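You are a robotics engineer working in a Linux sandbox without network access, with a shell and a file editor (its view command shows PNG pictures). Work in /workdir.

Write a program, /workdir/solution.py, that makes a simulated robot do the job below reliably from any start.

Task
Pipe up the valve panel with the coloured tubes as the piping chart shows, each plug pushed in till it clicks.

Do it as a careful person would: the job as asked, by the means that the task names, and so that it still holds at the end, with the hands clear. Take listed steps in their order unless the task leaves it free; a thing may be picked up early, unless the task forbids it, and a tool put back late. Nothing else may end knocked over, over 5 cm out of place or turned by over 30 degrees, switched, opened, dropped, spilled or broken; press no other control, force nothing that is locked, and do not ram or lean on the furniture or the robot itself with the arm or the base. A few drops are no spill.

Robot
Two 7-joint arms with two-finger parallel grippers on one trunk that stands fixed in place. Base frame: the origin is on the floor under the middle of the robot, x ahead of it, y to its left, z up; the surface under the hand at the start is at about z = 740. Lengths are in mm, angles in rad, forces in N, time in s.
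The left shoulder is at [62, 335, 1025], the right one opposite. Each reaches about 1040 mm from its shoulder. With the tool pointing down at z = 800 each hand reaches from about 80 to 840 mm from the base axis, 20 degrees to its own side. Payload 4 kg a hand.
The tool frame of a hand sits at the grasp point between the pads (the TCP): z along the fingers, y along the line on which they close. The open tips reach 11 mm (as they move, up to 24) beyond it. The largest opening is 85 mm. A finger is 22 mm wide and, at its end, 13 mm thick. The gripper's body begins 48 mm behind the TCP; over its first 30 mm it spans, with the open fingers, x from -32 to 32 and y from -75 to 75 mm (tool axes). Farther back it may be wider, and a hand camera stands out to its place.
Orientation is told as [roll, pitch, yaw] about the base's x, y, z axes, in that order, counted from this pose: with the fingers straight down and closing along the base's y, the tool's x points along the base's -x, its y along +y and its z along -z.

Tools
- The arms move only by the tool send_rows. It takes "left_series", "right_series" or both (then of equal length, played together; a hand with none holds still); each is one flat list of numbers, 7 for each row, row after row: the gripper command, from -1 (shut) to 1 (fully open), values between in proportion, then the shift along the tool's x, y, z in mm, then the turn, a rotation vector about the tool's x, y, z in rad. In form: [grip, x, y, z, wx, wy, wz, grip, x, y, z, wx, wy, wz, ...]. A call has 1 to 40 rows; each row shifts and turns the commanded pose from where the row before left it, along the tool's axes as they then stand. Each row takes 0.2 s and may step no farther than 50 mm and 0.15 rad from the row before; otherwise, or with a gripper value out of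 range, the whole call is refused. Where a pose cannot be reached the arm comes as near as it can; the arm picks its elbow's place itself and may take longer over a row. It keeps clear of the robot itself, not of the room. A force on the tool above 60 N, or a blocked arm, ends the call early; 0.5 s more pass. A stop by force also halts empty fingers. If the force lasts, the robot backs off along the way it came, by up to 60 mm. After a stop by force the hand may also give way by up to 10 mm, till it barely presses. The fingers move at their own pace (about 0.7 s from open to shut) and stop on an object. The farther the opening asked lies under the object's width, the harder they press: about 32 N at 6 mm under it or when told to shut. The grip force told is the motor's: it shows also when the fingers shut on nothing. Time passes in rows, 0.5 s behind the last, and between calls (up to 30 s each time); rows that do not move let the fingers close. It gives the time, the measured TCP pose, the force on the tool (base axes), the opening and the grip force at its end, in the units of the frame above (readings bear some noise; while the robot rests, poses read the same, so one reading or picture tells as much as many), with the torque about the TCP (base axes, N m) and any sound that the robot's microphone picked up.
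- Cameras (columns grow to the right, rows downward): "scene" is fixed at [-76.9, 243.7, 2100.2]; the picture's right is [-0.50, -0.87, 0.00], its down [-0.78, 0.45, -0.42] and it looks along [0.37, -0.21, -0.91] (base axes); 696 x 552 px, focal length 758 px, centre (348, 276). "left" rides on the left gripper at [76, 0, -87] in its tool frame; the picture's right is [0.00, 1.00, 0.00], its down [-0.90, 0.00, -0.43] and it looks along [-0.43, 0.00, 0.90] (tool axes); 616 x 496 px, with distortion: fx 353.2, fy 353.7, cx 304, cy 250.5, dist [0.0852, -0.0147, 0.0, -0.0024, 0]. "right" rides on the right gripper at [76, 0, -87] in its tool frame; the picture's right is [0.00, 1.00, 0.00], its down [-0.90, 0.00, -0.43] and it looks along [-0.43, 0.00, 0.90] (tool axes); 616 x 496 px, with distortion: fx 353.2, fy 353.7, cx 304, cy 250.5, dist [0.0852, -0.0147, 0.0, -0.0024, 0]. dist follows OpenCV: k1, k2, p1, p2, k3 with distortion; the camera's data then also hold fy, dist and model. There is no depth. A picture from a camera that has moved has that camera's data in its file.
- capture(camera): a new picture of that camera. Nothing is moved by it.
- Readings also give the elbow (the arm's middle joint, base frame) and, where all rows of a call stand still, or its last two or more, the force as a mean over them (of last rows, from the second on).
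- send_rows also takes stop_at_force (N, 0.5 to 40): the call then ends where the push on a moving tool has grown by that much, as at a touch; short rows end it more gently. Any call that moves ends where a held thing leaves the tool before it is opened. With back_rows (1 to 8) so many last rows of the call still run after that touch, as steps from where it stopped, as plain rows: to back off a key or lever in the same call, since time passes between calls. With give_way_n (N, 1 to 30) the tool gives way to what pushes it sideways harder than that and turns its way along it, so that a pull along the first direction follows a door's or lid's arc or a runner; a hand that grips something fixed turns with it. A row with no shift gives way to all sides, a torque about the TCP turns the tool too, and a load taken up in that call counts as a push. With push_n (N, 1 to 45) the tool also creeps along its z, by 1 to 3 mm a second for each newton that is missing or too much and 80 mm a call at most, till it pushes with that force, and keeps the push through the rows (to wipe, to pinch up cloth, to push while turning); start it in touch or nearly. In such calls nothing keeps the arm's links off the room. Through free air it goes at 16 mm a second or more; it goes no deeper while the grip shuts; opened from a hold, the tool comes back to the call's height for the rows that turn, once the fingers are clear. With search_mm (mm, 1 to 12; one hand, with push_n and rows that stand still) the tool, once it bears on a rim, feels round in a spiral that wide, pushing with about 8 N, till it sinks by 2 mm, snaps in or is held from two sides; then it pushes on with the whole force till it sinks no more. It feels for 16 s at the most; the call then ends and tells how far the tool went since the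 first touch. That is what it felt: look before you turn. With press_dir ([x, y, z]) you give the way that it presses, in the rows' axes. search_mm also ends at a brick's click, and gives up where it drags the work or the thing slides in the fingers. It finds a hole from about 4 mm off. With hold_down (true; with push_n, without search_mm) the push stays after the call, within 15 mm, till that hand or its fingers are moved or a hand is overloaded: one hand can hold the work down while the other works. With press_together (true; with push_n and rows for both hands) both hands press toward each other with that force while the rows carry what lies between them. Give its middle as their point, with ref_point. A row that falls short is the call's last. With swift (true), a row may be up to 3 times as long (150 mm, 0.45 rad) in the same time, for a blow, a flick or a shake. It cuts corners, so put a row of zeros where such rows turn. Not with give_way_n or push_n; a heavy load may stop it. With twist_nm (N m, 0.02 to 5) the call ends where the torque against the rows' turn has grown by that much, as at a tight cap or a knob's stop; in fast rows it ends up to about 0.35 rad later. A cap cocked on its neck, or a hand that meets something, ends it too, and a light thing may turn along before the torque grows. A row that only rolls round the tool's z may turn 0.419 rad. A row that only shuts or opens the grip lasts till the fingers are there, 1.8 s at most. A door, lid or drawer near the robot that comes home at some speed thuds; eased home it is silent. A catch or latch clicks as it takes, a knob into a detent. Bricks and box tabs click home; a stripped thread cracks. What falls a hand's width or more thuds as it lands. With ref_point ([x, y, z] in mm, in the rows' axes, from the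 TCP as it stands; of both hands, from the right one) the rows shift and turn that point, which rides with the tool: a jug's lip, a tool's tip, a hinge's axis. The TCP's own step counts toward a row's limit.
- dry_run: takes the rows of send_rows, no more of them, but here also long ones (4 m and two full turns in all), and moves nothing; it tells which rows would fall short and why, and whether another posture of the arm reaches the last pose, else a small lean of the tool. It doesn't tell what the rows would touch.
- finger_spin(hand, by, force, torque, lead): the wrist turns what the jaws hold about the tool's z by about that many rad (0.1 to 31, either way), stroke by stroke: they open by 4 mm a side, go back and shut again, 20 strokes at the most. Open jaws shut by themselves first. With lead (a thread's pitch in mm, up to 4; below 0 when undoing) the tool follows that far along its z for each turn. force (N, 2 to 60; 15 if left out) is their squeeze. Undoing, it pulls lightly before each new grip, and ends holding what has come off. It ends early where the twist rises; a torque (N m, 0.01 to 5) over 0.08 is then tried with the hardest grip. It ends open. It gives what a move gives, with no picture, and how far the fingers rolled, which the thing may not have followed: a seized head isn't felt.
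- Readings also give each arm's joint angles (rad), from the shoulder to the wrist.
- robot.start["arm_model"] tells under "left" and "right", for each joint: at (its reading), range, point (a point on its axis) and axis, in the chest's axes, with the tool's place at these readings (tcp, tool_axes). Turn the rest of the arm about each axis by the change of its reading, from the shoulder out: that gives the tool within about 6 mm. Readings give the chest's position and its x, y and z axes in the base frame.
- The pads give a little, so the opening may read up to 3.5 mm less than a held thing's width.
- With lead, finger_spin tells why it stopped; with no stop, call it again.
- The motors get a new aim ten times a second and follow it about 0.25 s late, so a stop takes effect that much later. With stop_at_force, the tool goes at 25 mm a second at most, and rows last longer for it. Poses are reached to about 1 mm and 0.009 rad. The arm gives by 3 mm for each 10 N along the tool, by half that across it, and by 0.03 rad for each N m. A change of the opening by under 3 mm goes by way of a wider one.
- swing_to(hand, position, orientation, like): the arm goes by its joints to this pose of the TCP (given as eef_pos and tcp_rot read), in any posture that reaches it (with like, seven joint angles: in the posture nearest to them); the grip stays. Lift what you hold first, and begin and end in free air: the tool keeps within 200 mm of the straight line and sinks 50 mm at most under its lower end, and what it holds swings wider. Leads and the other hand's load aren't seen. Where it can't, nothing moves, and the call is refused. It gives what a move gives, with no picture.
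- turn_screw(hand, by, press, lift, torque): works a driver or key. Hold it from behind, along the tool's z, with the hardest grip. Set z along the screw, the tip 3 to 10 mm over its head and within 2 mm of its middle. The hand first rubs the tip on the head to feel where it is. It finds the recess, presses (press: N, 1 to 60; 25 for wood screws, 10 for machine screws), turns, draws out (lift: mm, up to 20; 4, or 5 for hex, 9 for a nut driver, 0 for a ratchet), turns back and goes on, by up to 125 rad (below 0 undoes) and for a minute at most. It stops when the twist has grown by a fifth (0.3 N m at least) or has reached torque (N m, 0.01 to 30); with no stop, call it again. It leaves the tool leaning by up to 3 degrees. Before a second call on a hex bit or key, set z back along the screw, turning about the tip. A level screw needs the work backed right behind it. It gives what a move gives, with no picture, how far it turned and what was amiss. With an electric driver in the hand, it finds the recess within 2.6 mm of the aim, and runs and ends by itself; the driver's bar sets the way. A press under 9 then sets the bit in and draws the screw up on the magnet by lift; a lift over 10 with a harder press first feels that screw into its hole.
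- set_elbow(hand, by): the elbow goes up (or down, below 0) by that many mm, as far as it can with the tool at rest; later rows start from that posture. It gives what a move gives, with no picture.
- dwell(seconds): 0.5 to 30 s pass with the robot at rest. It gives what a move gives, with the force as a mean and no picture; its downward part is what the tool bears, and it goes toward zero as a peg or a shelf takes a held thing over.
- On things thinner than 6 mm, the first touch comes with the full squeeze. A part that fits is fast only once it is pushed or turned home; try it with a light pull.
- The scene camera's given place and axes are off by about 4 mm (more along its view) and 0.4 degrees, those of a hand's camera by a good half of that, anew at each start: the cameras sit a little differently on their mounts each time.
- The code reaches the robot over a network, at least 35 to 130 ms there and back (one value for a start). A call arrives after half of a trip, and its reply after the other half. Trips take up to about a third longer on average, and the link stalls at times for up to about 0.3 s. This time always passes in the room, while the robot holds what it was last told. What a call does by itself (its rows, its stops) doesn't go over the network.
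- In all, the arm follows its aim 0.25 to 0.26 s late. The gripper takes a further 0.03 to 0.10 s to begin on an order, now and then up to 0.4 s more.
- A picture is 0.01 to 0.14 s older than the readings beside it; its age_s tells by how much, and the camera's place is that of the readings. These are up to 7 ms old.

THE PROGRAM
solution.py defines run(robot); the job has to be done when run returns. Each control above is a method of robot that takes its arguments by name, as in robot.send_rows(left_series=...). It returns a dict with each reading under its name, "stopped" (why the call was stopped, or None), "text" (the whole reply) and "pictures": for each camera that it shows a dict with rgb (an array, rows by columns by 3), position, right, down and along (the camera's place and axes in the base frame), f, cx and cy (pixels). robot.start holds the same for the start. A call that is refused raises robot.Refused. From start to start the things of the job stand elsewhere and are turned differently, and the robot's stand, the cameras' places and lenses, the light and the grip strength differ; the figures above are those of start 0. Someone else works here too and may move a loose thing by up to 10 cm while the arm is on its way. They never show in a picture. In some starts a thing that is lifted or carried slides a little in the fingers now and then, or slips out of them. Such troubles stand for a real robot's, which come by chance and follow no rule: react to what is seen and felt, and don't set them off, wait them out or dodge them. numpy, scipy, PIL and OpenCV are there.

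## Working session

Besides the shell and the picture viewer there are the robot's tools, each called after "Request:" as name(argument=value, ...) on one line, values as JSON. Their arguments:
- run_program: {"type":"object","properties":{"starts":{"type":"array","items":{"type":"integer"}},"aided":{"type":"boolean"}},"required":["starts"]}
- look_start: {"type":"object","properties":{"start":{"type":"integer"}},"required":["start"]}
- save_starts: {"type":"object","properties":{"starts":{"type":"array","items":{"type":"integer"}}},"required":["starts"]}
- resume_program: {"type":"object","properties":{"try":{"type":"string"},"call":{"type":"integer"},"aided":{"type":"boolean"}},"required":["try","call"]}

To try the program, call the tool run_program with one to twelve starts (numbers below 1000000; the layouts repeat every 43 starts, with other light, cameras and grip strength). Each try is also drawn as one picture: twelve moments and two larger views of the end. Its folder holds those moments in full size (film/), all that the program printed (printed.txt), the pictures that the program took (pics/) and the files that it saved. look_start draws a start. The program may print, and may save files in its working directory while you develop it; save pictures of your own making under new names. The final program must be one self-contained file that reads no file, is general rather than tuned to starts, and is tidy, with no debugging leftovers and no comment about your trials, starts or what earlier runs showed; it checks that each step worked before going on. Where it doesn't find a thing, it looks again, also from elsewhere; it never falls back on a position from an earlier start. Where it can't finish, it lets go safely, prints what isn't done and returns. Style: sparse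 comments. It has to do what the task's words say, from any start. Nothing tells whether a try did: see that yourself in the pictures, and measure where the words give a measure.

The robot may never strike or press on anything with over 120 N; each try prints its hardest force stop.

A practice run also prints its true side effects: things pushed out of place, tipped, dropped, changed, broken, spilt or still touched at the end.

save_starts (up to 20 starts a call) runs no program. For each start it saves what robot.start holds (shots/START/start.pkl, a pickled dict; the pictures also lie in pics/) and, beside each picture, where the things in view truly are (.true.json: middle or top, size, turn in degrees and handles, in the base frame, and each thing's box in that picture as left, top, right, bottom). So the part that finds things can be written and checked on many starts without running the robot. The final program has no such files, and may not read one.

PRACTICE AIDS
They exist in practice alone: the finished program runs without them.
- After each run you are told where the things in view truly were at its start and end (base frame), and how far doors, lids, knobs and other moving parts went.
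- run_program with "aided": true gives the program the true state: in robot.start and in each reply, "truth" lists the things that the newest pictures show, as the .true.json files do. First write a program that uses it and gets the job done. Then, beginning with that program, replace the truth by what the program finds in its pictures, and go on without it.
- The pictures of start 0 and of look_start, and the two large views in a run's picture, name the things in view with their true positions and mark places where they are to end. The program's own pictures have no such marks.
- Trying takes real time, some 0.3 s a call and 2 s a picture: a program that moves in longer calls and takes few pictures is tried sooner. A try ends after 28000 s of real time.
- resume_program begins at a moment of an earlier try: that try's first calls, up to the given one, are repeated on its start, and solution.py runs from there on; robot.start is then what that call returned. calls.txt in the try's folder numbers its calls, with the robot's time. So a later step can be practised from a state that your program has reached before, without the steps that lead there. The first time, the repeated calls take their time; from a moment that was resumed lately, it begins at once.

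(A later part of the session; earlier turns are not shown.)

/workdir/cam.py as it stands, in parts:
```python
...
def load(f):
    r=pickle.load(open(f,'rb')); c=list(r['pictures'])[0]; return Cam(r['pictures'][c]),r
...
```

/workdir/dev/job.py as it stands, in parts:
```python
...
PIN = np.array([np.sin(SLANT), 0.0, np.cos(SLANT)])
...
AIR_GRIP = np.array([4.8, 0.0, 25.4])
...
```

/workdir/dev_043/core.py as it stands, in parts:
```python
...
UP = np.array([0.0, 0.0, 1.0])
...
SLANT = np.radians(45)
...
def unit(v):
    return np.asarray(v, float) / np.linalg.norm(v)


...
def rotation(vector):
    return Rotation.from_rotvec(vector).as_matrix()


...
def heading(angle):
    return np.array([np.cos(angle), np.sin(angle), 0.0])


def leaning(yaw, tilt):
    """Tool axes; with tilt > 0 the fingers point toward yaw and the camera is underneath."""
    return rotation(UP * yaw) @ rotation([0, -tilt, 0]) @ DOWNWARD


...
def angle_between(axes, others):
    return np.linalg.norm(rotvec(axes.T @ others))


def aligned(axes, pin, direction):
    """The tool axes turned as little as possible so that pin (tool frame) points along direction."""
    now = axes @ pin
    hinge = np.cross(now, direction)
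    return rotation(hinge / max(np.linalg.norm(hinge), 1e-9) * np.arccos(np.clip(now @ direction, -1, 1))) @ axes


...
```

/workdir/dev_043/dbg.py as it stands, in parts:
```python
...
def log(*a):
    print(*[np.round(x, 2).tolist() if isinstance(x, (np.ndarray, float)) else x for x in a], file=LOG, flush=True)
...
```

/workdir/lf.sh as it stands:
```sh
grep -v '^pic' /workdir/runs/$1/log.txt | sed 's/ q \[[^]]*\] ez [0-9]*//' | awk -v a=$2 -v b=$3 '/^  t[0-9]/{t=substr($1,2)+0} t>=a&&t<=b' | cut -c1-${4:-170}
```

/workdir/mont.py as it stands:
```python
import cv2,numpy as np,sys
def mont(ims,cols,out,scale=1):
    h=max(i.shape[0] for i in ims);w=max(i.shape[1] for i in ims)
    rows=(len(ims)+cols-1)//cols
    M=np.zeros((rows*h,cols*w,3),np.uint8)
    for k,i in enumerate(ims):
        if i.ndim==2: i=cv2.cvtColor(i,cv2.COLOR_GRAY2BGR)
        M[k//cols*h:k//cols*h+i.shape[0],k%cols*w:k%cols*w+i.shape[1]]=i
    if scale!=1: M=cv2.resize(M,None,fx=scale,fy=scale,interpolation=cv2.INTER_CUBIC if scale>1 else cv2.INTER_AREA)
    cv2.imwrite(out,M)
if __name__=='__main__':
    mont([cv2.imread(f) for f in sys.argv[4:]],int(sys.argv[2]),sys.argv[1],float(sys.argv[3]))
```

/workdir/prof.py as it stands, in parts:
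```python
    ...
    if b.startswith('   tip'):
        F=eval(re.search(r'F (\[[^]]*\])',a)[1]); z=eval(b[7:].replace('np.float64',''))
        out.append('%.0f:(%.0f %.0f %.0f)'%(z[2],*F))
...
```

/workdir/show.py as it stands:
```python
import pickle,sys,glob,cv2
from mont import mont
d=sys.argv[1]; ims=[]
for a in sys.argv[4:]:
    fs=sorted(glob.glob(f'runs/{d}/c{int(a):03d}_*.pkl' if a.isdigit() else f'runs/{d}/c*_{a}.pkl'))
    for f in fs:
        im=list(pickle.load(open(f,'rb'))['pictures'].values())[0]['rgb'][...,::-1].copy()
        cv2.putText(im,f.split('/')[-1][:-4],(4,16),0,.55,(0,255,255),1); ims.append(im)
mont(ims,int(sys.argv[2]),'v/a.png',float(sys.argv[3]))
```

View /workdir/v/a.png

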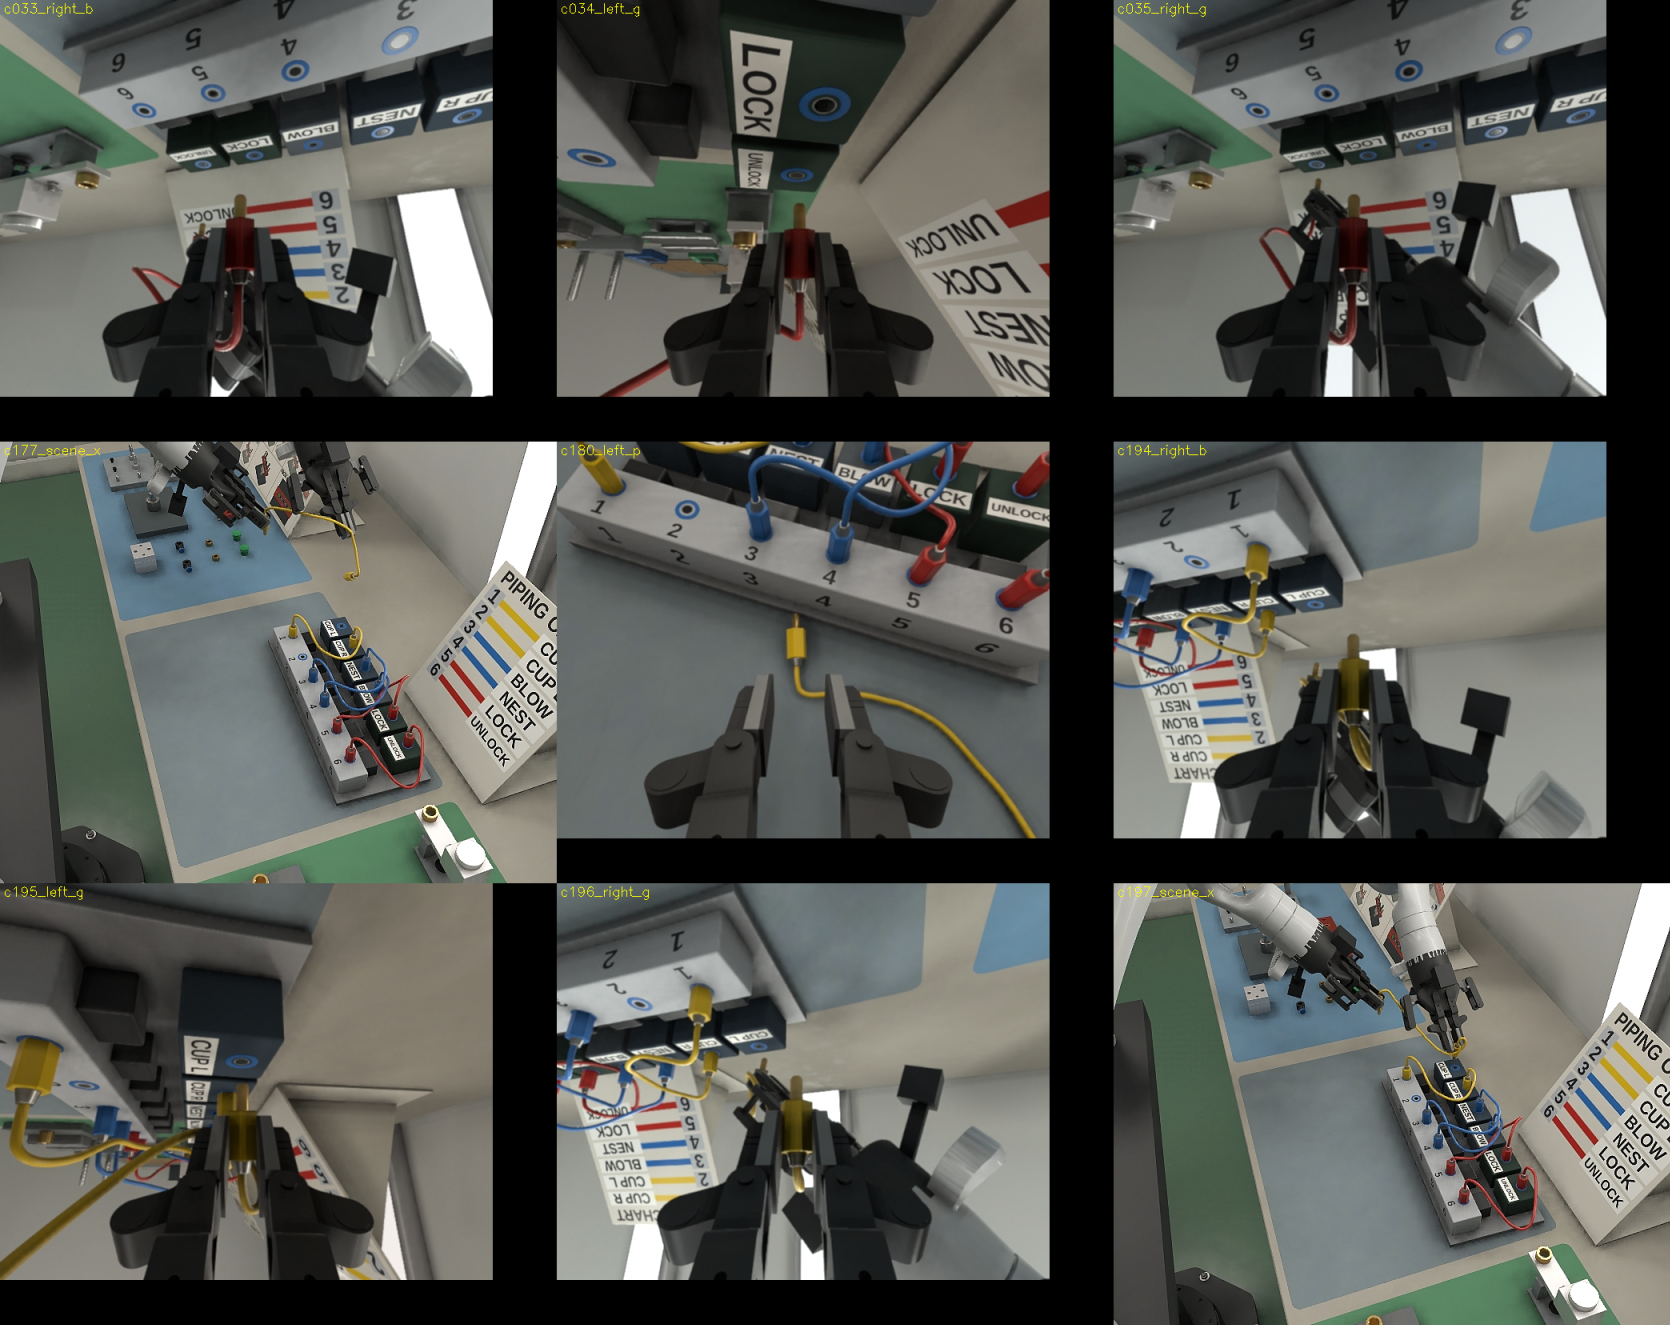

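```bash
cd /workdir; sh lf.sh 045_start98 1222 1390 200 | grep -v '^   tip' | grep -v NOREACH; awk '/^  t[0-9]/{t=substr($1,2)+0} /^pic/{print t, $2}' runs/045_start98/log.txt | awk '($1>1280)' | tr '\n' ';'
```

```text
  t1222.2 l [495.2, 138.2, 1064.4] [-92, 33] F [-0.6, 0.2, -0.6] o 13.2
  t1227.0 r [389.3, 92.2, 920.6] [-18, 45] F [-1.1, 0.2, 0.0] o 84.5
  t1228.6 l [495.3, 138.0, 1064.3] [-92, 33] F [0.12, 0.03, -0.24] o 13.2
hanging [536.33, 107.18, 858.5] tilt 63 [0.93, 0.88] [0.78, 0.74] 
TURN tilt 63 az 61 yaw -90 -50 2.2
TURN tilt 63 az 61 yaw -90 -25 1.9
TURN tilt 63 az 61 yaw -90 0 1.2
TURN tilt 63 az 61 yaw -90 25 1.5
  t1233.6 l [451.6, 107.3, 1050.3] [-92, 33] F [-0.8, 0.0, -1.7] o 13.2
  t1234.7 l [451.9, 107.4, 1050.1] [-92, 33] F [-0.29, 0.17, -0.33] o 13.2
hanging [491.0, 78.39, 847.77] tilt 64 [0.92, 0.84] [0.75, 0.77] 
  t1237.8 l [451.9, 107.4, 1050.1] [-92, 33] F [0.11, -0.09, -0.4] o 13.2
hanging [493.23, 75.56, 844.35] tilt 63 [0.91, 0.88] [0.79, 0.69] 
  t1240.8 l [451.9, 107.4, 1050.1] [-92, 33] F [-0.07, -0.13, -0.2] o 13.2
hanging [493.22, 75.56, 844.35] tilt 63 [0.91, 0.88] [0.79, 0.69] 
TURN tilt 63 az 62 yaw -90 -50 2.2
TURN tilt 63 az 62 yaw -90 -25 1.9
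TURN tilt 63 az 62 yaw -90 0 1.2
TURN tilt 63 az 62 yaw -90 25 1.5
  t1245.3 r [413.3, 38.4, 913.6] [-17, 45] F [0.1, 0.1, -0.1] o 84.5
  t1246.4 l [451.9, 107.4, 1050.1] [-92, 33] F [0.1, 0.11, -0.32] o 13.2
hanging [493.59, 75.86, 843.47] tilt 63 [0.93, 0.89] [0.77, 0.74] 
  t1249.7 l [451.9, 107.4, 1050.1] [-92, 33] F [-0.25, 0.02, -0.25] o 13.2
hanging [493.59, 75.84, 843.45] tilt 63 [0.93, 0.89] [0.78, 0.74] 
  t1255.0 r [427.4, 86.6, 875.9] [-64, 31] F [-0.3, 0.2, -0.7] o 44.3
  t1256.1 l [451.9, 107.4, 1050.1] [-92, 33] F [0.01, 0.17, -0.52] o 13.2
hanging [492.9, 75.14, 844.59] tilt 63 [0.89, 0.85, 0.9] [0.8, 0.79, 0.72] 
GRASP tilt 63 twist 70 off 1
  t1260.7 r [474.3, 68.2, 856.5] [-64, 29] F [0.4, 0.2, -0.3] o 44.3
  t1262.0 r [474.1, 68.3, 856.7] [-64, 29] F [-0.11, 0.1, 0.24] o 14.5
  t1265.7 l [499.0, 139.1, 1063.2] [-92, 33] F [0.1, 0.1, 0.4] o 13.2
  t1265.7 r [478.8, 79.6, 894.9] [-18, 45] F [1.1, -0.2, -0.1] o 14.5
  t1268.2 l [583.6, 145.0, 991.1] [-83, 45] F [0.7, 0.2, -0.7] o 13.2
  t1268.2 r [452.4, 80.2, 992.5] [-22, 45] F [-0.3, 0.3, -0.1] o 14.5
  t1271.4 l [696.9, -2.6, 989.1] [-82, 45] F [0.5, 0.4, 0.3] o 13.2
  t1271.4 r [572.0, 73.2, 990.9] [-21, 45] F [0.5, -0.6, -0.1] o 14.5
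  t1273.9 l [697.2, -2.2, 886.4] [-82, 45] F [-0.3, 0.1, -0.6] o 13.2
  t1273.9 r [571.4, 71.9, 911.4] [-21, 45] F [-0.2, -1.2, -0.2] o 14.5
  t1275.0 l [696.6, -2.7, 887.7] [-83, 45] F [-0.36, 0.31, 0.05] o 13.2
  t1277.2 l [697.6, -0.2, 838.5] [-83, 45] F [-2.0, 1.1, 1.5] o 12.7
  t1278.4 l [697.3, -0.8, 839.1] [-83, 45] F [-1.09, 0.91, 1.03] o 12.7
gauge tip [0.06, 8.08, 15.2] grip [0.56, 0.82, 25.23] turn 17 [[-0.2, -0.5, 1], [-3.5, -0.4, 1]] [0.93, 0.89, 0.01, 0.74] 
SETBACK t1278 the plug sits askew in the hand [12.7, 14.5]
  t1282.6 l [696.4, -1.2, 1039.0] [-83, 45] F [-0.1, 0.0, 0.8] o 12.7
  t1282.6 r [574.3, 72.2, 1040.9] [-21, 45] F [0.5, -0.4, -0.2] o 14.5
  t1283.6 l [696.4, -1.2, 1039.0] [-83, 45] F [0.14, 0.05, -0.15] o 24.0
  t1285.9 l [691.7, 48.7, 1090.1] [-82, 45] F [0.4, -0.8, 0.2] o 24.0
  t1286.8 l [691.5, 48.3, 1089.7] [-83, 45] F [0.36, -0.15, 0.09] o 24.0
  t1288.9 l [686.5, 80.2, 1121.8] [-82, 45] F [-1.3, -1.4, -0.4] o 24.0
  t1292.5 l [479.0, 329.7, 1079.9] [-80, 45] F [0.1, 0.4, 0.4] o 24.0
  t1293.4 r [571.9, 73.2, 1060.9] [-21, 45] F [-0.7, -0.6, -0.3] o 14.5
  t1297.3 r [475.8, -91.2, 1009.6] [-62, 10] F [0.7, -0.2, -0.3] o 14.5
  t1301.8 r [465.3, -280.6, 797.3] [-63, 10] F [0.1, -1.4, 0.9] o 14.5
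  t1302.8 r [464.9, -280.3, 798.9] [-63, 10] F [0.09, 0.14, 0.44] o 24.4
  t1304.9 r [460.2, -271.9, 843.0] [-63, 10] F [0.2, -0.5, -0.4] o 24.4
  t1309.0 r [501.6, -422.4, 1079.1] [-20, 25] F [-0.3, 1.2, 0.4] o 24.4
  t1314.0 l [582.3, -154.5, 1078.8] [-182, -20] F [0.8, -1.1, 0.6] o 24.0
  t1315.1 l [582.2, -154.7, 1078.8] [-182, -20] F [-0.13, -0.13, 0.15] o 24.0
FOLLOW 2 2 ['yellow', None, 'blue', 'blue', 'red', 'red', None, 'yellow', 'blue', 'blue', 'red', 'red']
  t1317.7 l [454.3, -149.7, 1090.4] [-182, 0] F [-1.3, 0.1, 0.2] o 24.0
  t1318.8 l [454.5, -149.7, 1089.9] [-182, 0] F [0.08, -0.07, -0.18] o 24.0
plugs [0.0, 0.4, 470, -179, 276] [inf, 0.5, 464, -306, 152]
  t1324.8 l [462.5, -115.0, 834.1] [-264, -45] F [-0.3, 0.2, 0.5] o 24.0
  t1325.9 l [462.7, -114.8, 834.4] [-264, -45] F [0.17, -0.18, 0.07] o 24.0
close [469.28, -180.8, 746.5] -84.4 [0.94, 0.85] cost 0.0014416572 
  t1328.5 l [466.2, -160.8, 777.5] [-264, -45] F [0.7, 0.8, -0.8] o 24.0
  t1330.5 l [466.4, -160.9, 765.7] [-264, -45] F [0.0, 0.5, 1.2] o 24.0 stopped in row 6 (left hand): the force on the tool changed by as much as was asked; the commanded pose now lies on the row's li
touch 0.89
  t1331.3 l [466.8, -160.2, 765.8] [-264, -45] F [0.1, 0.0, 0.3] o 24.0
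  t1332.6 l [466.8, -160.2, 765.9] [-264, -45] F [0.02, 0.02, 0.19] o 13.4
  t1336.8 l [463.4, -116.6, 936.3] [-265, -45] F [-0.2, -0.1, 0.3] o 13.4
  t1345.4 l [483.8, 113.1, 1064.4] [-82, 33] F [-0.7, 0.2, -0.8] o 13.4
  t1350.0 r [391.8, 20.4, 921.6] [7, 45] F [0.1, -0.8, -0.8] o 85.2
  t1351.6 l [483.7, 112.8, 1064.4] [-82, 33] F [-0.12, -0.05, -0.11] o 13.4
hanging [509.09, 94.94, 877.06] tilt 87 [0.91, 0.76] [0.86, 0.39] 
TURN tilt 87 az 51 yaw -80 -75 2.6
TURN tilt 87 az 51 yaw -80 -50 9.5
TURN tilt 87 az 51 yaw -80 -25 9.5
TURN tilt 87 az 51 yaw -80 0 2.1
TURN tilt 87 az 51 yaw -80 25 2.2
  t1356.8 l [466.8, 68.9, 1031.2] [-82, 33] F [0.3, 0.2, 1.0] o 13.4
  t1357.9 l [467.0, 69.1, 1031.6] [-82, 33] F [0.12, -0.13, -0.24] o 13.4
hanging [492.46, 51.39, 845.93] tilt 87 [0.91, 0.83] [0.85, 0.7] 
  t1361.5 l [467.0, 69.1, 1031.5] [-82, 33] F [-0.13, -0.06, -0.26] o 13.4
hanging [492.46, 51.47, 845.91] tilt 86 [0.91, 0.83] [0.85, 0.71] 
TURN tilt 86 az 51 yaw -80 -75 2.6
TURN tilt 86 az 51 yaw -80 -50 9.5
TURN tilt 86 az 51 yaw -80 -25 9.5
TURN tilt 86 az 51 yaw -80 0 2.1
TURN tilt 86 az 51 yaw -80 25 2.2
  t1366.3 r [438.5, -14.6, 915.5] [7, 45] F [0.2, 1.0, 0.5] o 85.2
  t1367.4 l [467.0, 69.1, 1031.5] [-82, 33] F [-0.05, 0.08, -0.25] o 13.4
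hanging [492.57, 50.84, 845.39] tilt 86 [0.91, 0.85] [0.86, 0.58] 
  t1371.8 l [467.0, 69.1, 1031.5] [-82, 33] F [-0.2, 0.11, -0.36] o 12.7
hanging [492.59, 50.8, 845.34] tilt 86 [0.91, 0.85] [0.86, 0.59] 
  t1379.8 r [432.0, 58.4, 890.3] [-127, -51] F [0.9, 0.3, 0.1] o 44.7
  t1381.0 l [467.0, 69.1, 1031.5] [-82, 33] F [0.2, -0.08, -0.24] o 12.7
hanging [492.99, 51.11, 845.9] tilt 87 [0.91, 0.84, 0.9] [0.82, 0.3, 0.74] 
GRASP tilt 87 twist 118 off 1
  t1386.1 r [472.4, 41.7, 855.9] [-127, -51] F [-0.6, 0.3, 0.5] o 44.7
  t1387.3 r [471.5, 41.7, 855.8] [-127, -51] F [0.09, 0.3, 0.01] o 0.0
SETBACK t1387 the right hand has no plug [12.7, 0.0]
  t1388.4 r [471.6, 41.8, 855.9] [-127, -51] F [0.19, -0.11, -0.12] o 23.8
1315.1 c198_left_s;1318.8 c199_left_s;1325.9 c200_left_p;1351.6 c201_left_h;1351.6 c202_right_h;1357.9 c203_left_h;1357.9 c204_right_h;1361.5 c205_left_h;1361.5 c206_right_h;1367.4 c207_left_h;1367.4 c208_right_h;1371.8 c209_left_h;1371.8 c210_right_h;1381 c211_right_f;1387.3 c212_scene_x;1408.3 c213_left_h;1408.3 c214_right_h;1415.6 c215_left_h;1415.6 c216_right_h;1418.7 c217_left_h;1418.7 c218_right_h;1422.5 c219_left_h;1422.5 c220_right_h;1428.5 c221_left_h;1428.5 c222_right_h;1432.4 c223_left_h;1432.4 c224_right_h;1432.4 c225_scene_x;1453 c226_left_h;1453 c227_right_h;1459.8 c228_left_h;1459.8 c229_right_h;1462.9 c230_left_h;1462.9 c231_right_h;1468.4 c232_left_h;1468.4 c233_right_h;1472 c234_left_h;1472 c235_right_h;1479.8 c236_right_f;1486.2 c237_scene_x;
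```

```bash
cd /workdir; python3 show.py 045_start98 3 0.9 209 210 211 212 235 236
```

```text
(no output)
```

View /workdir/v/a.png

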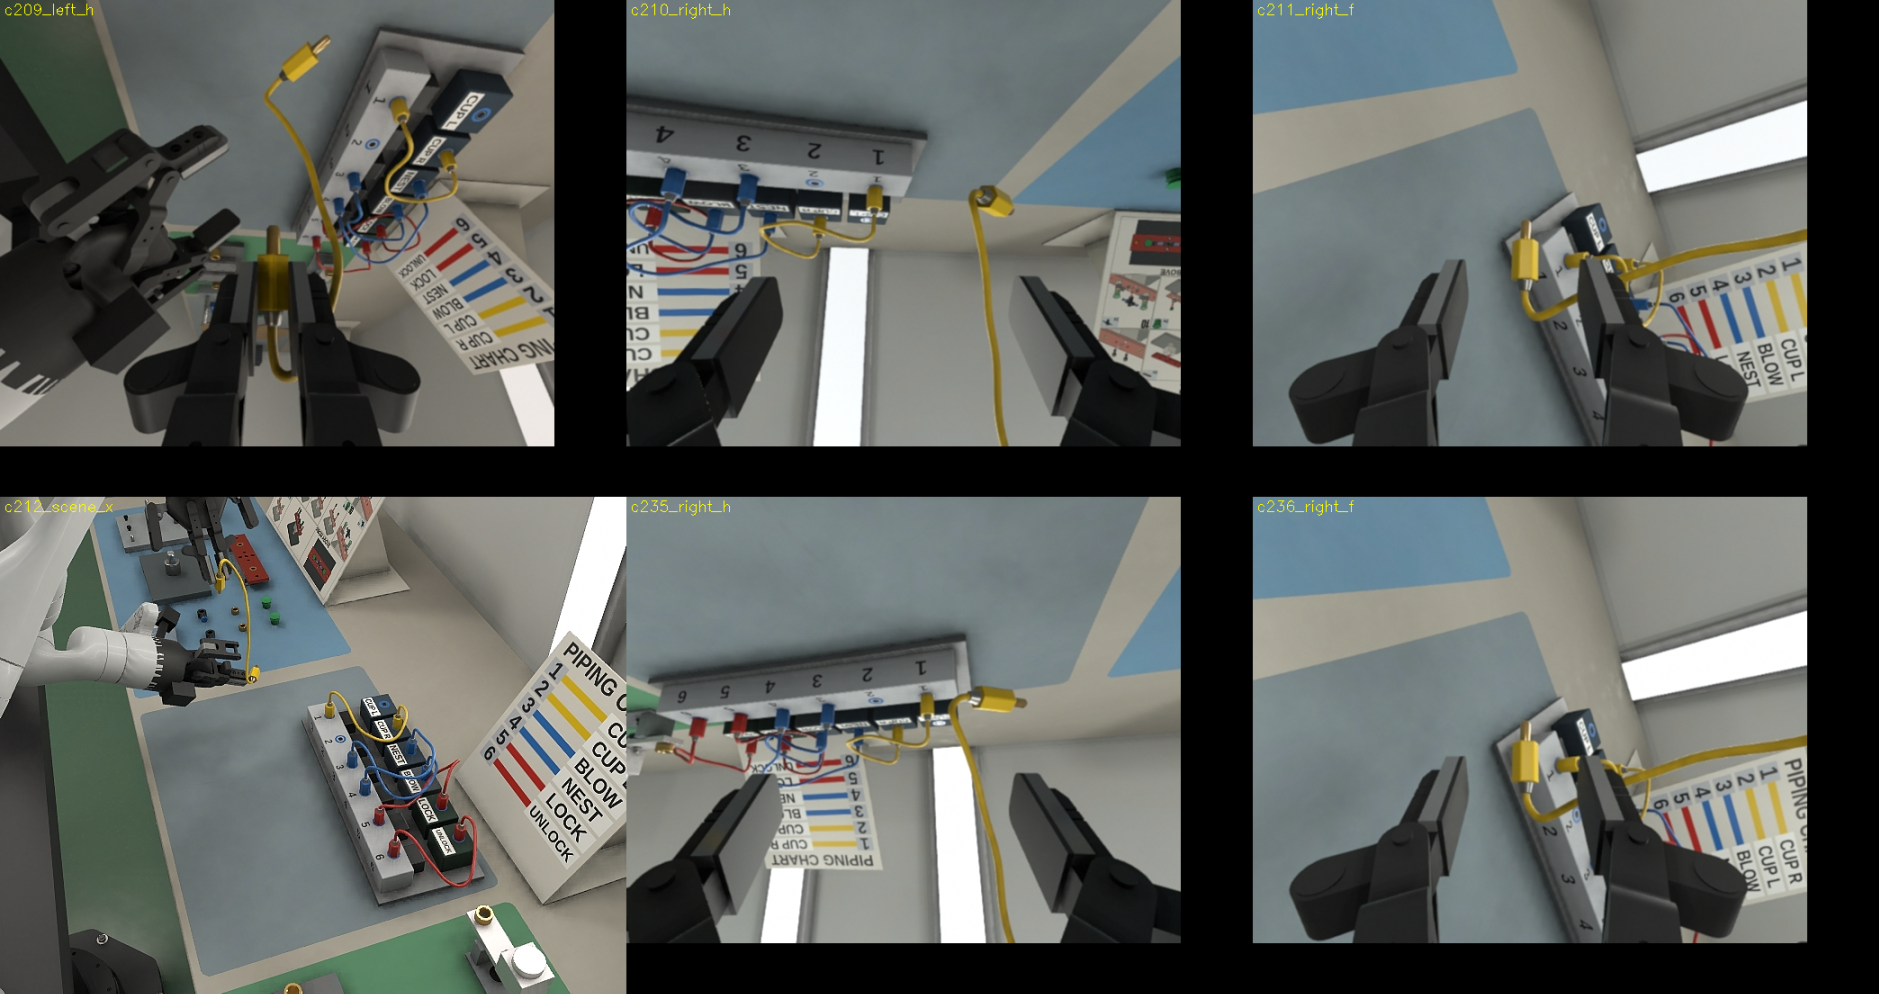

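```bash
cd /workdir; grep -E '^(gauge|===|SETBACK|INSERT)' runs/045_start98/log.txt | cut -c1-170; sh lf.sh 045_start98 355 372 220; grep -n "1344\.\|1345\.\|1222\." runs/045_start98/calls.txt | head
```

```text
=== TUBE 6 red t83
SETBACK t151 the right hand has no plug [14.7, 0.1]
gauge tip [1.4, 2.74, 16.39] grip [0.07, 1.36, 27.28] turn 14 [[0.3, -0.4, 1], [-5.3, 1.4, 1]] [0.93, 0.69, 0.0, 0.71] 
SETBACK t207 the plug sits askew in the hand [14.7, 13.0]
SETBACK t265 the left hand has no plug [0.4, 24.3]
SETBACK t366 a move did not get there [14.9, 12.9]
gauge tip [1.52, -3.98, 14.14] grip [-1.06, 0.47, 29.1] turn -2 [[0.5, 1.2, 1], [-3.7, 0.7, 1]] [0.92, 0.85, 0.0, 0.7] 
gauge tip [0.16, -0.26, 8.64] grip [-1.61, 0.81, 29.39] turn -1 [[-0.4, 1.8, 1], [-3.6, 0.6, 1]] [0.91, 0.8, 0.0, 0.63] 
INSERT left ['snap']
gauge tip [0.53, -0.56, 14.0] grip [4.59, 0.87, 25.31] turn 0 [[-3.4, 0.3, 1], [-0.1, 0.1, 1]] [0.83, 0.75, 0.73, 0.69] 
INSERT right ['snap']
=== TUBE 5 red t489
gauge tip [-0.87, 1.5, 14.0] grip [1.29, 0.4, 26.62] turn 6 [[-0.9, 2.5, 1], [-2.2, 1.5, 7]] [0.82, 0.87, 0.02, 0.74] 
INSERT left ['snap']
gauge tip [-7.77, 4.3, 17.7] grip [2.57, -0.5, 22.67] turn 21 [[-2.0, 0.4, 1], [-0.4, 3.0, 1]] [0.94, 0.69, 0.6, 0.72] 
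gauge tip [9.52, -4.15, 13.44] grip [2.29, 0.1, 22.4] turn -10 [[-0.4, 2.9, 1]] [0.91, 0.81, 0.0, 0.0] 
gauge tip [-10.15, 5.07, 10.45] grip [3.73, -0.57, 21.87] turn 19 [[-1.5, -0.3, 1], [-0.4, 3.0, 1]] [0.91, 0.76, 0.73, 0.69] 
INSERT right ['snap']
=== TUBE 3 blue t659
gauge tip [0.55, -0.31, 13.58] grip [-0.28, -0.74, 27.13] turn 6 [[0.2, -1.1, 1], [-1.6, -0.1, 1]] [0.75, 0.74, 0.0, 0.75] 
gauge tip [1.38, -2.61, 9.3] grip [-0.39, 1.31, 26.74] turn -1 [[0.6, 2.8, 1], [-1.6, 0.1, 1]] [0.72, 0.76, 0.0, 0.64] 
gauge tip [0.02, 0.04, 9.48] grip [-0.89, 0.79, 26.01] turn 0 [[-0.7, 3.3, 1], [-1.7, 0.1, 1]] [0.8, 0.81, 0.0, 0.69] 
INSERT left ['snap']
gauge tip [-0.48, 1.74, 16.0] grip [2.8, 0.93, 24.59] turn 0 [[-1.1, -0.4, 1], [0.7, 2.0, 1]] [0.86, 0.8, 0.37, 0.65] 
INSERT right ['snap']
=== TUBE 4 blue t807
gauge tip [1.01, -0.4, 15.73] grip [-0.67, 1.91, 25.44] turn 4 [[-1.0, 1.0, 1], [-0.7, 0.3, 1]] [0.9, 0.81, 0.0, 0.68] 
INSERT left ['snap']
gauge tip [1.73, -1.22, 15.7] grip [2.11, -0.09, 26.13] turn -4 [[-3.5, 0.2, 1], [0.1, -0.8, 1]] [0.85, 0.75, 0.32, 0.64] 
gauge tip [-1.04, -0.13, 8.44] grip [1.99, -0.02, 27.03] turn -1 [[-2.0, 0.8, 1], [0.1, -0.8, 1]] [0.85, 0.76, 0.2, 0.57] 
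INSERT right ['snap']
=== TUBE 1 yellow t947
gauge tip [0.68, 0.28, 16.17] grip [-1.19, 0.91, 25.55] turn 4 [[-1.3, 0.0, 1], [-2.9, 1.8, 1]] [0.87, 0.84, 0.0, 0.71] 
INSERT left ['snap']
gauge tip [-0.32, 0.41, 13.59] grip [4.39, -1.03, 26.16] turn 2 [[-2.1, -0.4, 1], [-1.0, 1.2, 1]] [0.92, 0.84, 0.7, 0.75] 
INSERT right ['snap']
=== TUBE 2 yellow t1082
SETBACK t1165 the left hand has no plug [1.3, 13.4]
gauge tip [0.06, 8.08, 15.2] grip [0.56, 0.82, 25.23] turn 17 [[-0.2, -0.5, 1], [-3.5, -0.4, 1]] [0.93, 0.89, 0.01, 0.74] 
SETBACK t1278 the plug sits askew in the hand [12.7, 14.5]
SETBACK t1387 the right hand has no plug [12.7, 0.0]
SETBACK t1432 the hanging plug leans the wrong way [12.7, 85.4]
SETBACK t1486 the right hand has no plug [12.7, 0.2]
  t359.2 r [469.7, 74.9, 872.0] [-3, 45] F [0.4, 0.8, 1.0] o 44.1
  t360.4 r [469.5, 74.9, 872.0] [-3, 45] F [-0.01, 0.03, 0.1] o 12.9
  t363.6 l [496.8, 139.2, 1064.2] [-93, 33] F [-0.9, 0.1, -0.4] o 14.9
  t363.6 r [479.9, 74.0, 896.6] [-3, 45] F [-0.2, -0.6, 0.2] o 12.9
  t366.3 l [581.9, 87.9, 990.5] [-82, 45] F [-0.3, -0.3, 0.4] o 14.9
  t366.3 r [454.2, 79.0, 992.5] [-22, 45] F [-0.3, 0.6, -0.4] o 12.9
NOREACH left [685.0, -282.0, 990.0] [-82.0, 45.0] right [561.0, -204.0, 990.0] [-22.0, 45.0] left hand would fall short: row 9 (row 9: joint 4 at its end (1 is at the shoulder); short by 5.0 mm and 0.0 rad; no clear post
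SETBACK t366 a move did not get there [14.9, 12.9]
  t368.6 l [583.6, 88.0, 1041.5] [-82, 45] F [-0.3, 0.6, 0.1] o 14.9
  t368.6 r [454.9, 79.4, 1039.9] [-22, 45] F [-1.3, 0.0, 0.1] o 12.9
  t370.1 r [454.9, 79.4, 1039.7] [-22, 45] F [0.0, 0.06, 0.12] o 24.1
1047:1047 1222.2 s send_rows
1048:1048 1222.3 s dry_run
1172:1172 1345.4 s send_rows
1173:1173 1345.5 s dry_run
```

```bash
cd /workdir; for r in runs/03[89]_* runs/043_* runs/045_*; do grep -h '^gauge' $r/log.txt | awk -v r=$r '{for(i=1;i<=NF;i++) if($i=="turn"){t=$(i+1); if(t>7||t<-7) print r, $0}}' | cut -c6-170; done; cat runs/03[89]_*/log.txt runs/043_*/log.txt | grep -c '^gauge'; head -5 runs/045_start98/calls.txt
```

```text
038_start25 gauge tip [-3.55, 4.03, 14.98] grip [3.35, -1.4, 22.87] turn 13 [[0.6, -2.5, 1], [-1.6, 1.5, 1]] [0.67, 0.85, 0.01, 0.76] 
038_start25 gauge tip [-0.18, 0.46, 9.37] grip [3.55, -0.88, 22.55] turn 8 [[-0.4, 1.2, 1], [-1.6, 1.5, 1]] [0.62, 0.84, 0.02, 0.75] 
039_start29 gauge tip [2.63, 1.04, 16.9] grip [-1.87, -0.46, 26.5] turn -12 [[0.9, 2.5, 1], [-1.4, -0.1, 8]] [0.65, 0.82, 0.16, 0.66] 
039_start29 gauge tip [3.7, -0.22, 11.53] grip [-1.86, 0.74, 24.94] turn -11 [[-0.1, -0.3, 1], [-1.3, -0.1, 8]] [0.72, 0.79, 0.17, 0.32] 
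039_start29 gauge tip [-0.32, 0.78, 9.02] grip [-2.49, 0.23, 26.23] turn -15 [[0.6, -2.7, 1], [-1.3, -0.1, 8]] [0.73, 0.8, 0.15, 0.57] 
039_start31 gauge tip [0.07, -0.19, 10.03] grip [-2.63, 1.24, 24.88] turn -9 [[-1.6, -0.6, 1], [-2.4, 0.9, 1]] [0.87, 0.71, 0.0, 0.6] 
045_start98 gauge tip [1.4, 2.74, 16.39] grip [0.07, 1.36, 27.28] turn 14 [[0.3, -0.4, 1], [-5.3, 1.4, 1]] [0.93, 0.69, 0.0, 0.71] 
045_start98 gauge tip [-7.77, 4.3, 17.7] grip [2.57, -0.5, 22.67] turn 21 [[-2.0, 0.4, 1], [-0.4, 3.0, 1]] [0.94, 0.69, 0.6, 0.72] 
045_start98 gauge tip [9.52, -4.15, 13.44] grip [2.29, 0.1, 22.4] turn -10 [[-0.4, 2.9, 1]] [0.91, 0.81, 0.0, 0.0] 
045_start98 gauge tip [-10.15, 5.07, 10.45] grip [3.73, -0.57, 21.87] turn 19 [[-1.5, -0.3, 1], [-0.4, 3.0, 1]] [0.91, 0.76, 0.73, 0.69] 
045_start98 gauge tip [0.06, 8.08, 15.2] grip [0.56, 0.82, 25.23] turn 17 [[-0.2, -0.5, 1], [-3.5, -0.4, 1]] [0.93, 0.89, 0.01, 0.74] 
264
1 0.1 s dry_run
2 2.1 s send_rows
3 5.4 s swing_to
4 16.6 s swing_to
5 16.7 s dry_run
```

```bash
cd /workdir; cat > /tmp/s.py <<'EOF'
import glob,re,numpy as np
seen={}
for f in sorted(glob.glob('runs/0[2-4]*_start*/log.txt')):
    s=int(f.split('start')[1].split('/')[0])
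    for l in open(f):
        if l.startswith('panel ['):
            v=eval(re.search(r'\[.*?\]',l).group()); seen[s]=v; break
rows=[]
for s,(x,y,a) in seen.items():
    b=np.array([np.cos(a),np.sin(a)]); r=np.array([np.sin(a),-np.cos(a)])
    p=np.array([x,y])+46*b+140*r
    out=[]
    for yaw in (-80,-70,-60):
        h=np.array([np.cos(a+np.radians(yaw)),np.sin(a+np.radians(yaw))])
        out.append(round(np.linalg.norm(p-195*h-[62,335])))
    q=np.array([x,y])-46*b-140*r
    rows.append((out[0],s%43,s,round(x),round(y),round(np.degrees(a)),out,p.round().tolist(),'front1',q.round().tolist(),round(np.linalg.norm(q-[62,-335]))))
for r in sorted(rows,reverse=True): print(*r[1:])
EOF
python3 /tmp/s.py; python3 - <<'EOF'
import pickle,glob
f=glob.glob('/workdir/shots/*/start.pkl')[0]
s=pickle.load(open(f,'rb'))
m=s['arm_model']['left']
print(m)
EOF
```

```text
12 12 647 -159 -3 [745, 723, 707] [686.0, -301.0] front1 [608.0, -16.0] 632
12 98 647 -158 -2 [744, 723, 707] [688.0, -300.0] front1 [607.0, -16.0] 631
23 23 682 -88 0 [733, 709, 692] [728.0, -228.0] front1 [636.0, 52.0] 692
6 6 649 -124 -4 [728, 704, 686] [685.0, -267.0] front1 [613.0, 19.0] 655
16 16 660 -23 1 [682, 657, 638] [708.0, -162.0] front1 [613.0, 117.0] 713
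11 54 663 -10 -1 [680, 654, 634] [707.0, -151.0] front1 [618.0, 130.0] 725
28 28 593 -109 -2 [672, 650, 634] [635.0, -251.0] front1 [551.0, 32.0] 612
28 71 593 -109 -2 [671, 649, 634] [634.0, -250.0] front1 [551.0, 32.0] 611
2 88 649 -15 0 [669, 644, 624] [695.0, -155.0] front1 [603.0, 125.0] 710
24 24 649 0 2 [661, 636, 617] [699.0, -139.0] front1 [599.0, 138.0] 716
14 14 646 44 -4 [646, 618, 594] [682.0, -99.0] front1 [610.0, 187.0] 757
21 21 592 -51 3 [634, 613, 597] [645.0, -188.0] front1 [539.0, 87.0] 637
5 5 597 -30 3 [627, 605, 589] [650.0, -167.0] front1 [544.0, 108.0] 654
20 20 588 -31 2 [622, 599, 582] [638.0, -170.0] front1 [538.0, 107.0] 649
25 25 596 2 -2 [617, 591, 571] [637.0, -140.0] front1 [556.0, 143.0] 687
9 9 593 -3 -1 [615, 590, 570] [636.0, -144.0] front1 [550.0, 138.0] 679
31 31 596 23 3 [602, 578, 559] [649.0, -114.0] front1 [543.0, 161.0] 691
30 73 589 22 -3 [602, 575, 554] [628.0, -120.0] front1 [550.0, 164.0] 698
30 30 589 22 -3 [602, 575, 554] [628.0, -120.0] front1 [550.0, 164.0] 698
17 17 605 48 3 [600, 575, 555] [659.0, -89.0] front1 [551.0, 185.0] 714
13 56 550 -42 -2 [599, 575, 558] [590.0, -184.0] front1 [509.0, 99.0] 624
7 93 584 12 -1 [599, 574, 555] [628.0, -128.0] front1 [539.0, 152.0] 682
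27 70 605 62 3 [594, 568, 548] [659.0, -75.0] front1 [550.0, 199.0] 724
27 27 604 62 3 [594, 568, 548] [659.0, -75.0] front1 [550.0, 199.0] 723
26 69 545 -29 -5 [589, 565, 546] [579.0, -173.0] front1 [510.0, 114.0] 634
26 26 544 -30 -5 [589, 564, 546] [579.0, -173.0] front1 [509.0, 114.0] 634
22 65 552 -18 2 [584, 562, 546] [604.0, -156.0] front1 [501.0, 120.0] 632
22 22 553 -18 2 [584, 562, 547] [604.0, -156.0] front1 [501.0, 120.0] 632
15 144 554 29 4 [561, 537, 520] [609.0, -107.0] front1 [498.0, 166.0] 664
15 101 553 29 4 [560, 536, 520] [608.0, -107.0] front1 [497.0, 166.0] 663
15 58 553 30 4 [560, 536, 519] [609.0, -107.0] front1 [497.0, 166.0] 664
15 15 553 29 4 [560, 537, 520] [609.0, -107.0] front1 [497.0, 166.0] 664
29 29 585 136 0 [555, 525, 501] [631.0, -4.0] front1 [539.0, 276.0] 775
10 10 554 51 1 [554, 529, 509] [601.0, -88.0] front1 [506.0, 191.0] 688Traceback (most recent call last):
  File "<stdin>", line 4, in <module>
KeyError: 'arm_model'
```

```bash
cd /workdir; grep -B3 -A8 'turn 21 ' runs/045_start98/log.txt | grep -E '^pic' ; grep -B3 'turn 19 ' runs/045_start98/log.txt | grep -E '^pic'
```

```text
pic c091_right_g
pic c092_left_g
pic c093_right_g
pic c094_left_g
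pic c095_right_g
pic c095_right_g
pic c096_left_g
```

```bash
cd /workdir; python3 show.py 045_start98 3 0.9 90 92 94 96 91 93
```

```text
(no output)
```

View /workdir/v/a.png

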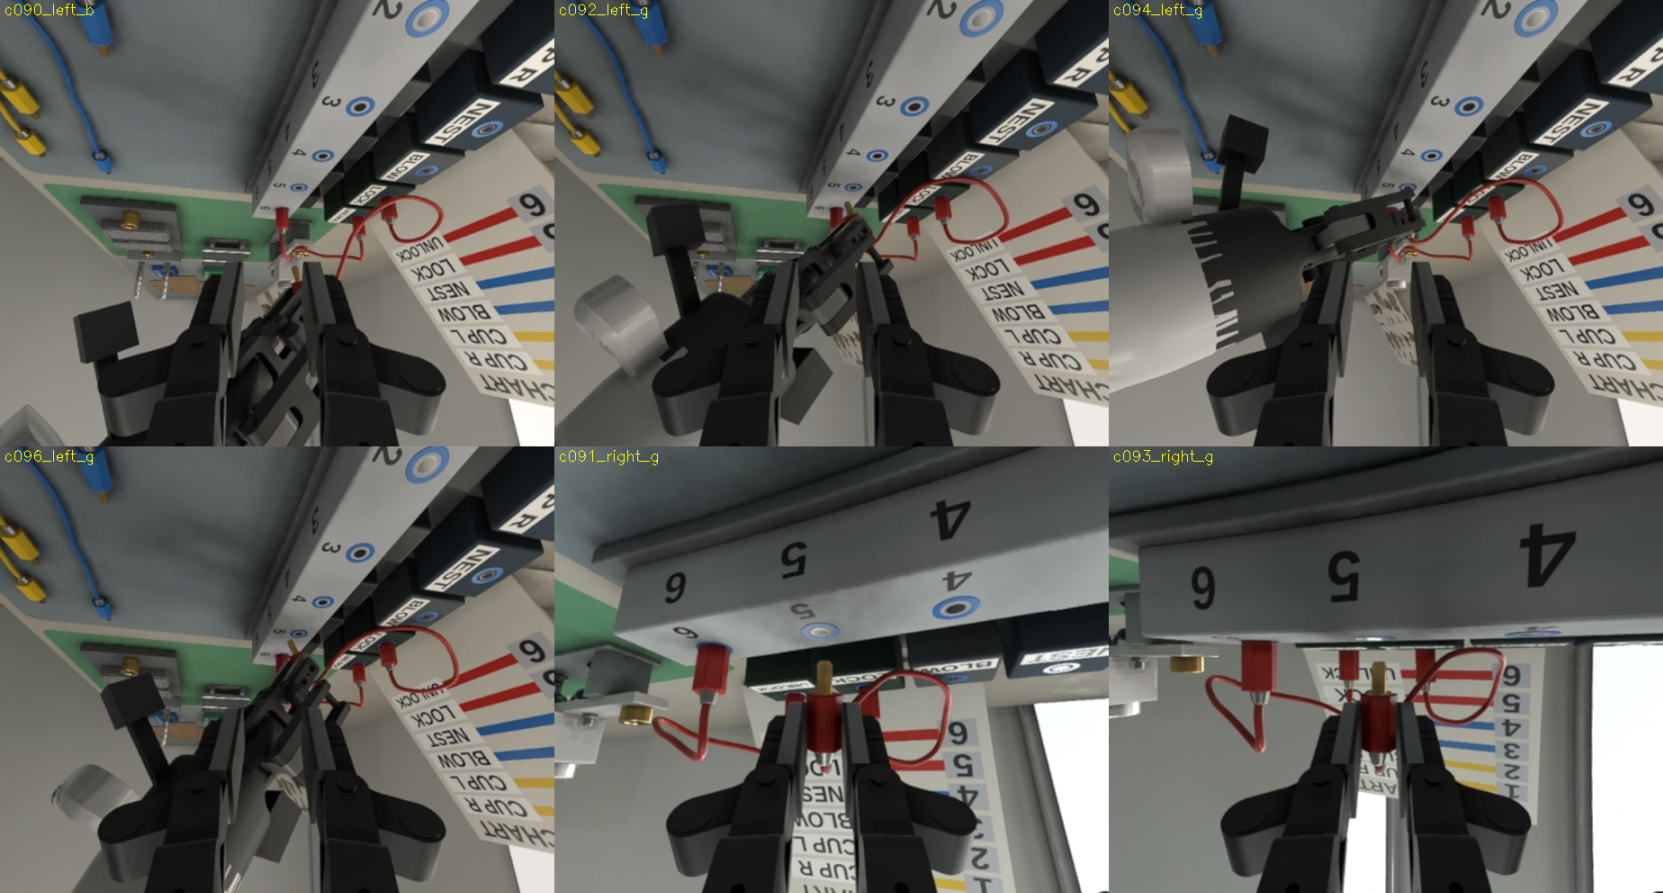

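```bash
cd /workdir; cat > /tmp/g.py <<'EOF'
import numpy as np
src=''.join(open(f'/workdir/dev/{n}.py').read() for n in ('core','view','panel','plugs','job'))
exec(src)
def brush(axes, axis, gap=44):
    tube = AIR_GRIP + (np.outer(np.arange(0, 120, 3), unit(UP + 0.2 * axis)) - 36 * axis) @ axes
    x, y, z = tube.T
    finger = np.minimum(np.minimum(x + 13, abs(y) - gap / 2 + 2), np.minimum(26 - z, 70 - abs(y)))
    body = np.minimum(np.minimum(x + 34, 77 - abs(y)), -46 - z)
    return finger.max(), body.max()
def opts(tilt, az, uy, hi):
    axis = np.sin(np.radians(tilt))*heading(np.radians(az)) - np.cos(np.radians(tilt))*UP
    usual = leaning(np.radians(uy), SLANT)
    options = [rotation(axis * angle) @ aligned(usual, PIN, axis) for angle in np.radians(np.arange(-120, 121, 15))]
    out=[]
    for axes in sorted(options, key=lambda axes: angle_between(usual, axes)):
        a,l,u=axes[:,2]
        if -0.86<u<hi and -1.1<np.arctan2(l,a)<0.8 and angle_between(usual,axes)<2.1:
            out.append((round(np.degrees(angle_between(usual,axes))),round(u,2),round(np.degrees(np.arctan2(l,a))),np.round(brush(axes,axis)).astype(int).tolist()))
    return out
if __name__=='__main__':
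  for c in [(57,-101,0,'ok57'),(58,74,-15,'ok60'),(78,77,10,'ok95'),(78,76,0,'ok88'),(54,82,0,'ok56'),(82,-76,-15,'ok99'),(63,-63,10,'ok68'),(63,62,-15,'ok70'),(48,107,0,'ok50'),(41,-29,-15,'ok84'),(90,62,-15,'F104'),(77,66,10,'F94'),(72,74,0,'F83'),(87,51,10,'F118'),(87,54,-15,'F102')]:
    print(c); print('   old',opts(*c[:3],-0.4)); print('   new',opts(*c[:3],-0.05))
EOF
python3 /tmp/g.py | sed 's/np.float64//g'
```

```text
(57, -101, 0, 'ok57')
   old [(57, (-0.5), -48, [-9, -9]), (59, (-0.65), -45, [-6, 2]), (64, (-0.77), -44, [7, 15])]
   new [(57, (-0.5), -48, [-9, -9]), (59, (-0.65), -45, [-6, 2]), (59, (-0.34), -52, [-11, -23]), (64, (-0.19), -58, [-12, -40]), (64, (-0.77), -44, [7, 15])]
(58, 74, -15, 'ok60')
   old [(60, (-0.52), 21, [-9, -7]), (65, (-0.67), 18, [-2, 4]), (72, (-0.79), 18, [10, 17])]
   new [(58, (-0.36), 25, [-11, -21]), (60, (-0.21), 30, [-12, -37]), (60, (-0.52), 21, [-9, -7]), (65, (-0.07), 37, [-13, -46]), (65, (-0.67), 18, [-2, 4]), (72, (-0.79), 18, [10, 17])]
(78, 77, 10, 'ok95')
   old [(88, (-0.41), 31, [9, -18]), (95, (-0.56), 34, [19, -3]), (104, (-0.69), 40, [24, 12])]
   new [(79, (-0.05), 32, [-9, -46]), (83, (-0.23), 31, [-2, -36]), (88, (-0.41), 31, [9, -18]), (95, (-0.56), 34, [19, -3]), (104, (-0.69), 40, [24, 12])]
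(78, 76, 0, 'ok88')
   old [(88, (-0.5), 31, [15, -9]), (95, (-0.64), 36, [24, 6]), (104, (-0.75), 45, [25, 23])]
   new [(79, (-0.16), 30, [-7, -44]), (83, (-0.34), 30, [5, -25]), (88, (-0.5), 31, [15, -9]), (95, (-0.64), 36, [24, 6]), (104, (-0.75), 45, [25, 23])]
(54, 82, 0, 'ok56')
   old [(56, (-0.49), 29, [-10, -9]), (61, (-0.63), 24, [-9, 2]), (69, (-0.76), 22, [0, 14])]
   new [(54, (-0.34), 34, [-12, -25]), (56, (-0.19), 40, [-13, -41]), (56, (-0.49), 29, [-10, -9]), (61, (-0.63), 24, [-9, 2]), (69, (-0.76), 22, [0, 14])]
(82, -76, -15, 'ok99')
   old [(98, (-0.46), -33, [17, -13]), (106, (-0.6), -38, [24, 3]), (115, (-0.71), -47, [25, 20])]
   new [(86, (-0.11), -31, [-4, -46]), (92, (-0.29), -31, [7, -29]), (98, (-0.46), -33, [17, -13]), (106, (-0.6), -38, [24, 3]), (115, (-0.71), -47, [25, 20])]
(63, -63, 10, 'ok68')
   old [(69, (-0.46), -12, [-8, -13]), (76, (-0.62), -11, [2, 0]), (85, (-0.75), -11, [13, 13]), (95, (-0.86), -17, [24, 28])]
   new [(63, (-0.14), -20, [-12, -46]), (65, (-0.3), -15, [-10, -28]), (69, (-0.46), -12, [-8, -13]), (76, (-0.62), -11, [2, 0]), (85, (-0.75), -11, [13, 13]), (95, (-0.86), -17, [24, 28])]
(63, 62, -15, 'ok70')
   old [(69, (-0.51), 10, [-7, -9]), (76, (-0.65), 9, [5, 4]), (85, (-0.78), 11, [17, 16])]
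   new [(63, (-0.18), 18, [-12, -41]), (65, (-0.34), 13, [-10, -24]), (69, (-0.51), 10, [-7, -9]), (76, (-0.65), 9, [5, 4]), (85, (-0.78), 11, [17, 16])]
(48, 107, 0, 'ok50')
   old [(50, (-0.75), 42, [-9, 8]), (56, (-0.86), 37, [-1, 19])]
   new [(50, (-0.75), 42, [-9, 8]), (56, (-0.86), 37, [-1, 19])]
(41, -29, -15, 'ok84')
   old [(72, (-0.41), 19, [-13, -27]), (84, (-0.53), 27, [-13, -17]), (97, (-0.65), 35, [-12, -8]), (110, (-0.76), 43, [-11, 0])]
   new [(41, (-0.08), -19, [-18, -46]), (44, (-0.13), -9, [-17, -46]), (44, (-0.07), -30, [-20, -46]), (50, (-0.2), 1, [-15, -42]), (50, (-0.09), -40, [-18, -46]), (60, (-0.29), 10, [-14, -35]), (60, (-0.14), -51, [-16, -46]), (72, (-0.41), 19, [-13, -27]), (72, (-0.21), -60, [-15, -41]), (84, (-0.53), 27, [-13, -17]), (97, (-0.65), 35, [-12, -8]), (110, (-0.76), 43, [-11, 0])]
(90, 62, -15, 'F104')
   old [(104, (-0.52), 28, [24, -3]), (112, (-0.62), 37, [24, 9])]
   new [(94, (-0.21), 18, [13, -38]), (98, (-0.37), 22, [21, -20]), (104, (-0.52), 28, [24, -3]), (112, (-0.62), 37, [24, 9])]
(77, 66, 10, 'F94')
   old [(95, (-0.46), 20, [11, -13]), (103, (-0.61), 24, [20, 2]), (113, (-0.73), 31, [25, 17])]
   new [(82, (-0.11), 21, [-8, -46]), (87, (-0.29), 19, [0, -29]), (95, (-0.46), 20, [11, -13]), (103, (-0.61), 24, [20, 2]), (113, (-0.73), 31, [25, 17])]
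(72, 74, 0, 'F83')
   old [(83, (-0.54), 26, [10, -6]), (91, (-0.69), 30, [20, 8]), (100, (-0.79), 37, [25, 24])]
   new [(73, (-0.21), 28, [-9, -38]), (77, (-0.38), 26, [-1, -21]), (83, (-0.54), 26, [10, -6]), (91, (-0.69), 30, [20, 8]), (100, (-0.79), 37, [25, 24])]
(87, 51, 10, 'F118')
   old [(118, (-0.5), 13, [25, -6])]
   new [(102, (-0.17), 6, [7, -42]), (110, (-0.35), 8, [17, -23]), (118, (-0.5), 13, [25, -6])]
(87, 54, -15, 'F102')
   old [(102, (-0.48), 15, [24, -9]), (110, (-0.61), 22, [25, 8]), (118, (-0.7), 33, [21, 18])]
   new [(91, (-0.15), 9, [6, -45]), (96, (-0.32), 11, [16, -26]), (102, (-0.48), 15, [24, -9]), (110, (-0.61), 22, [25, 8]), (118, (-0.7), 33, [21, 18])]
```

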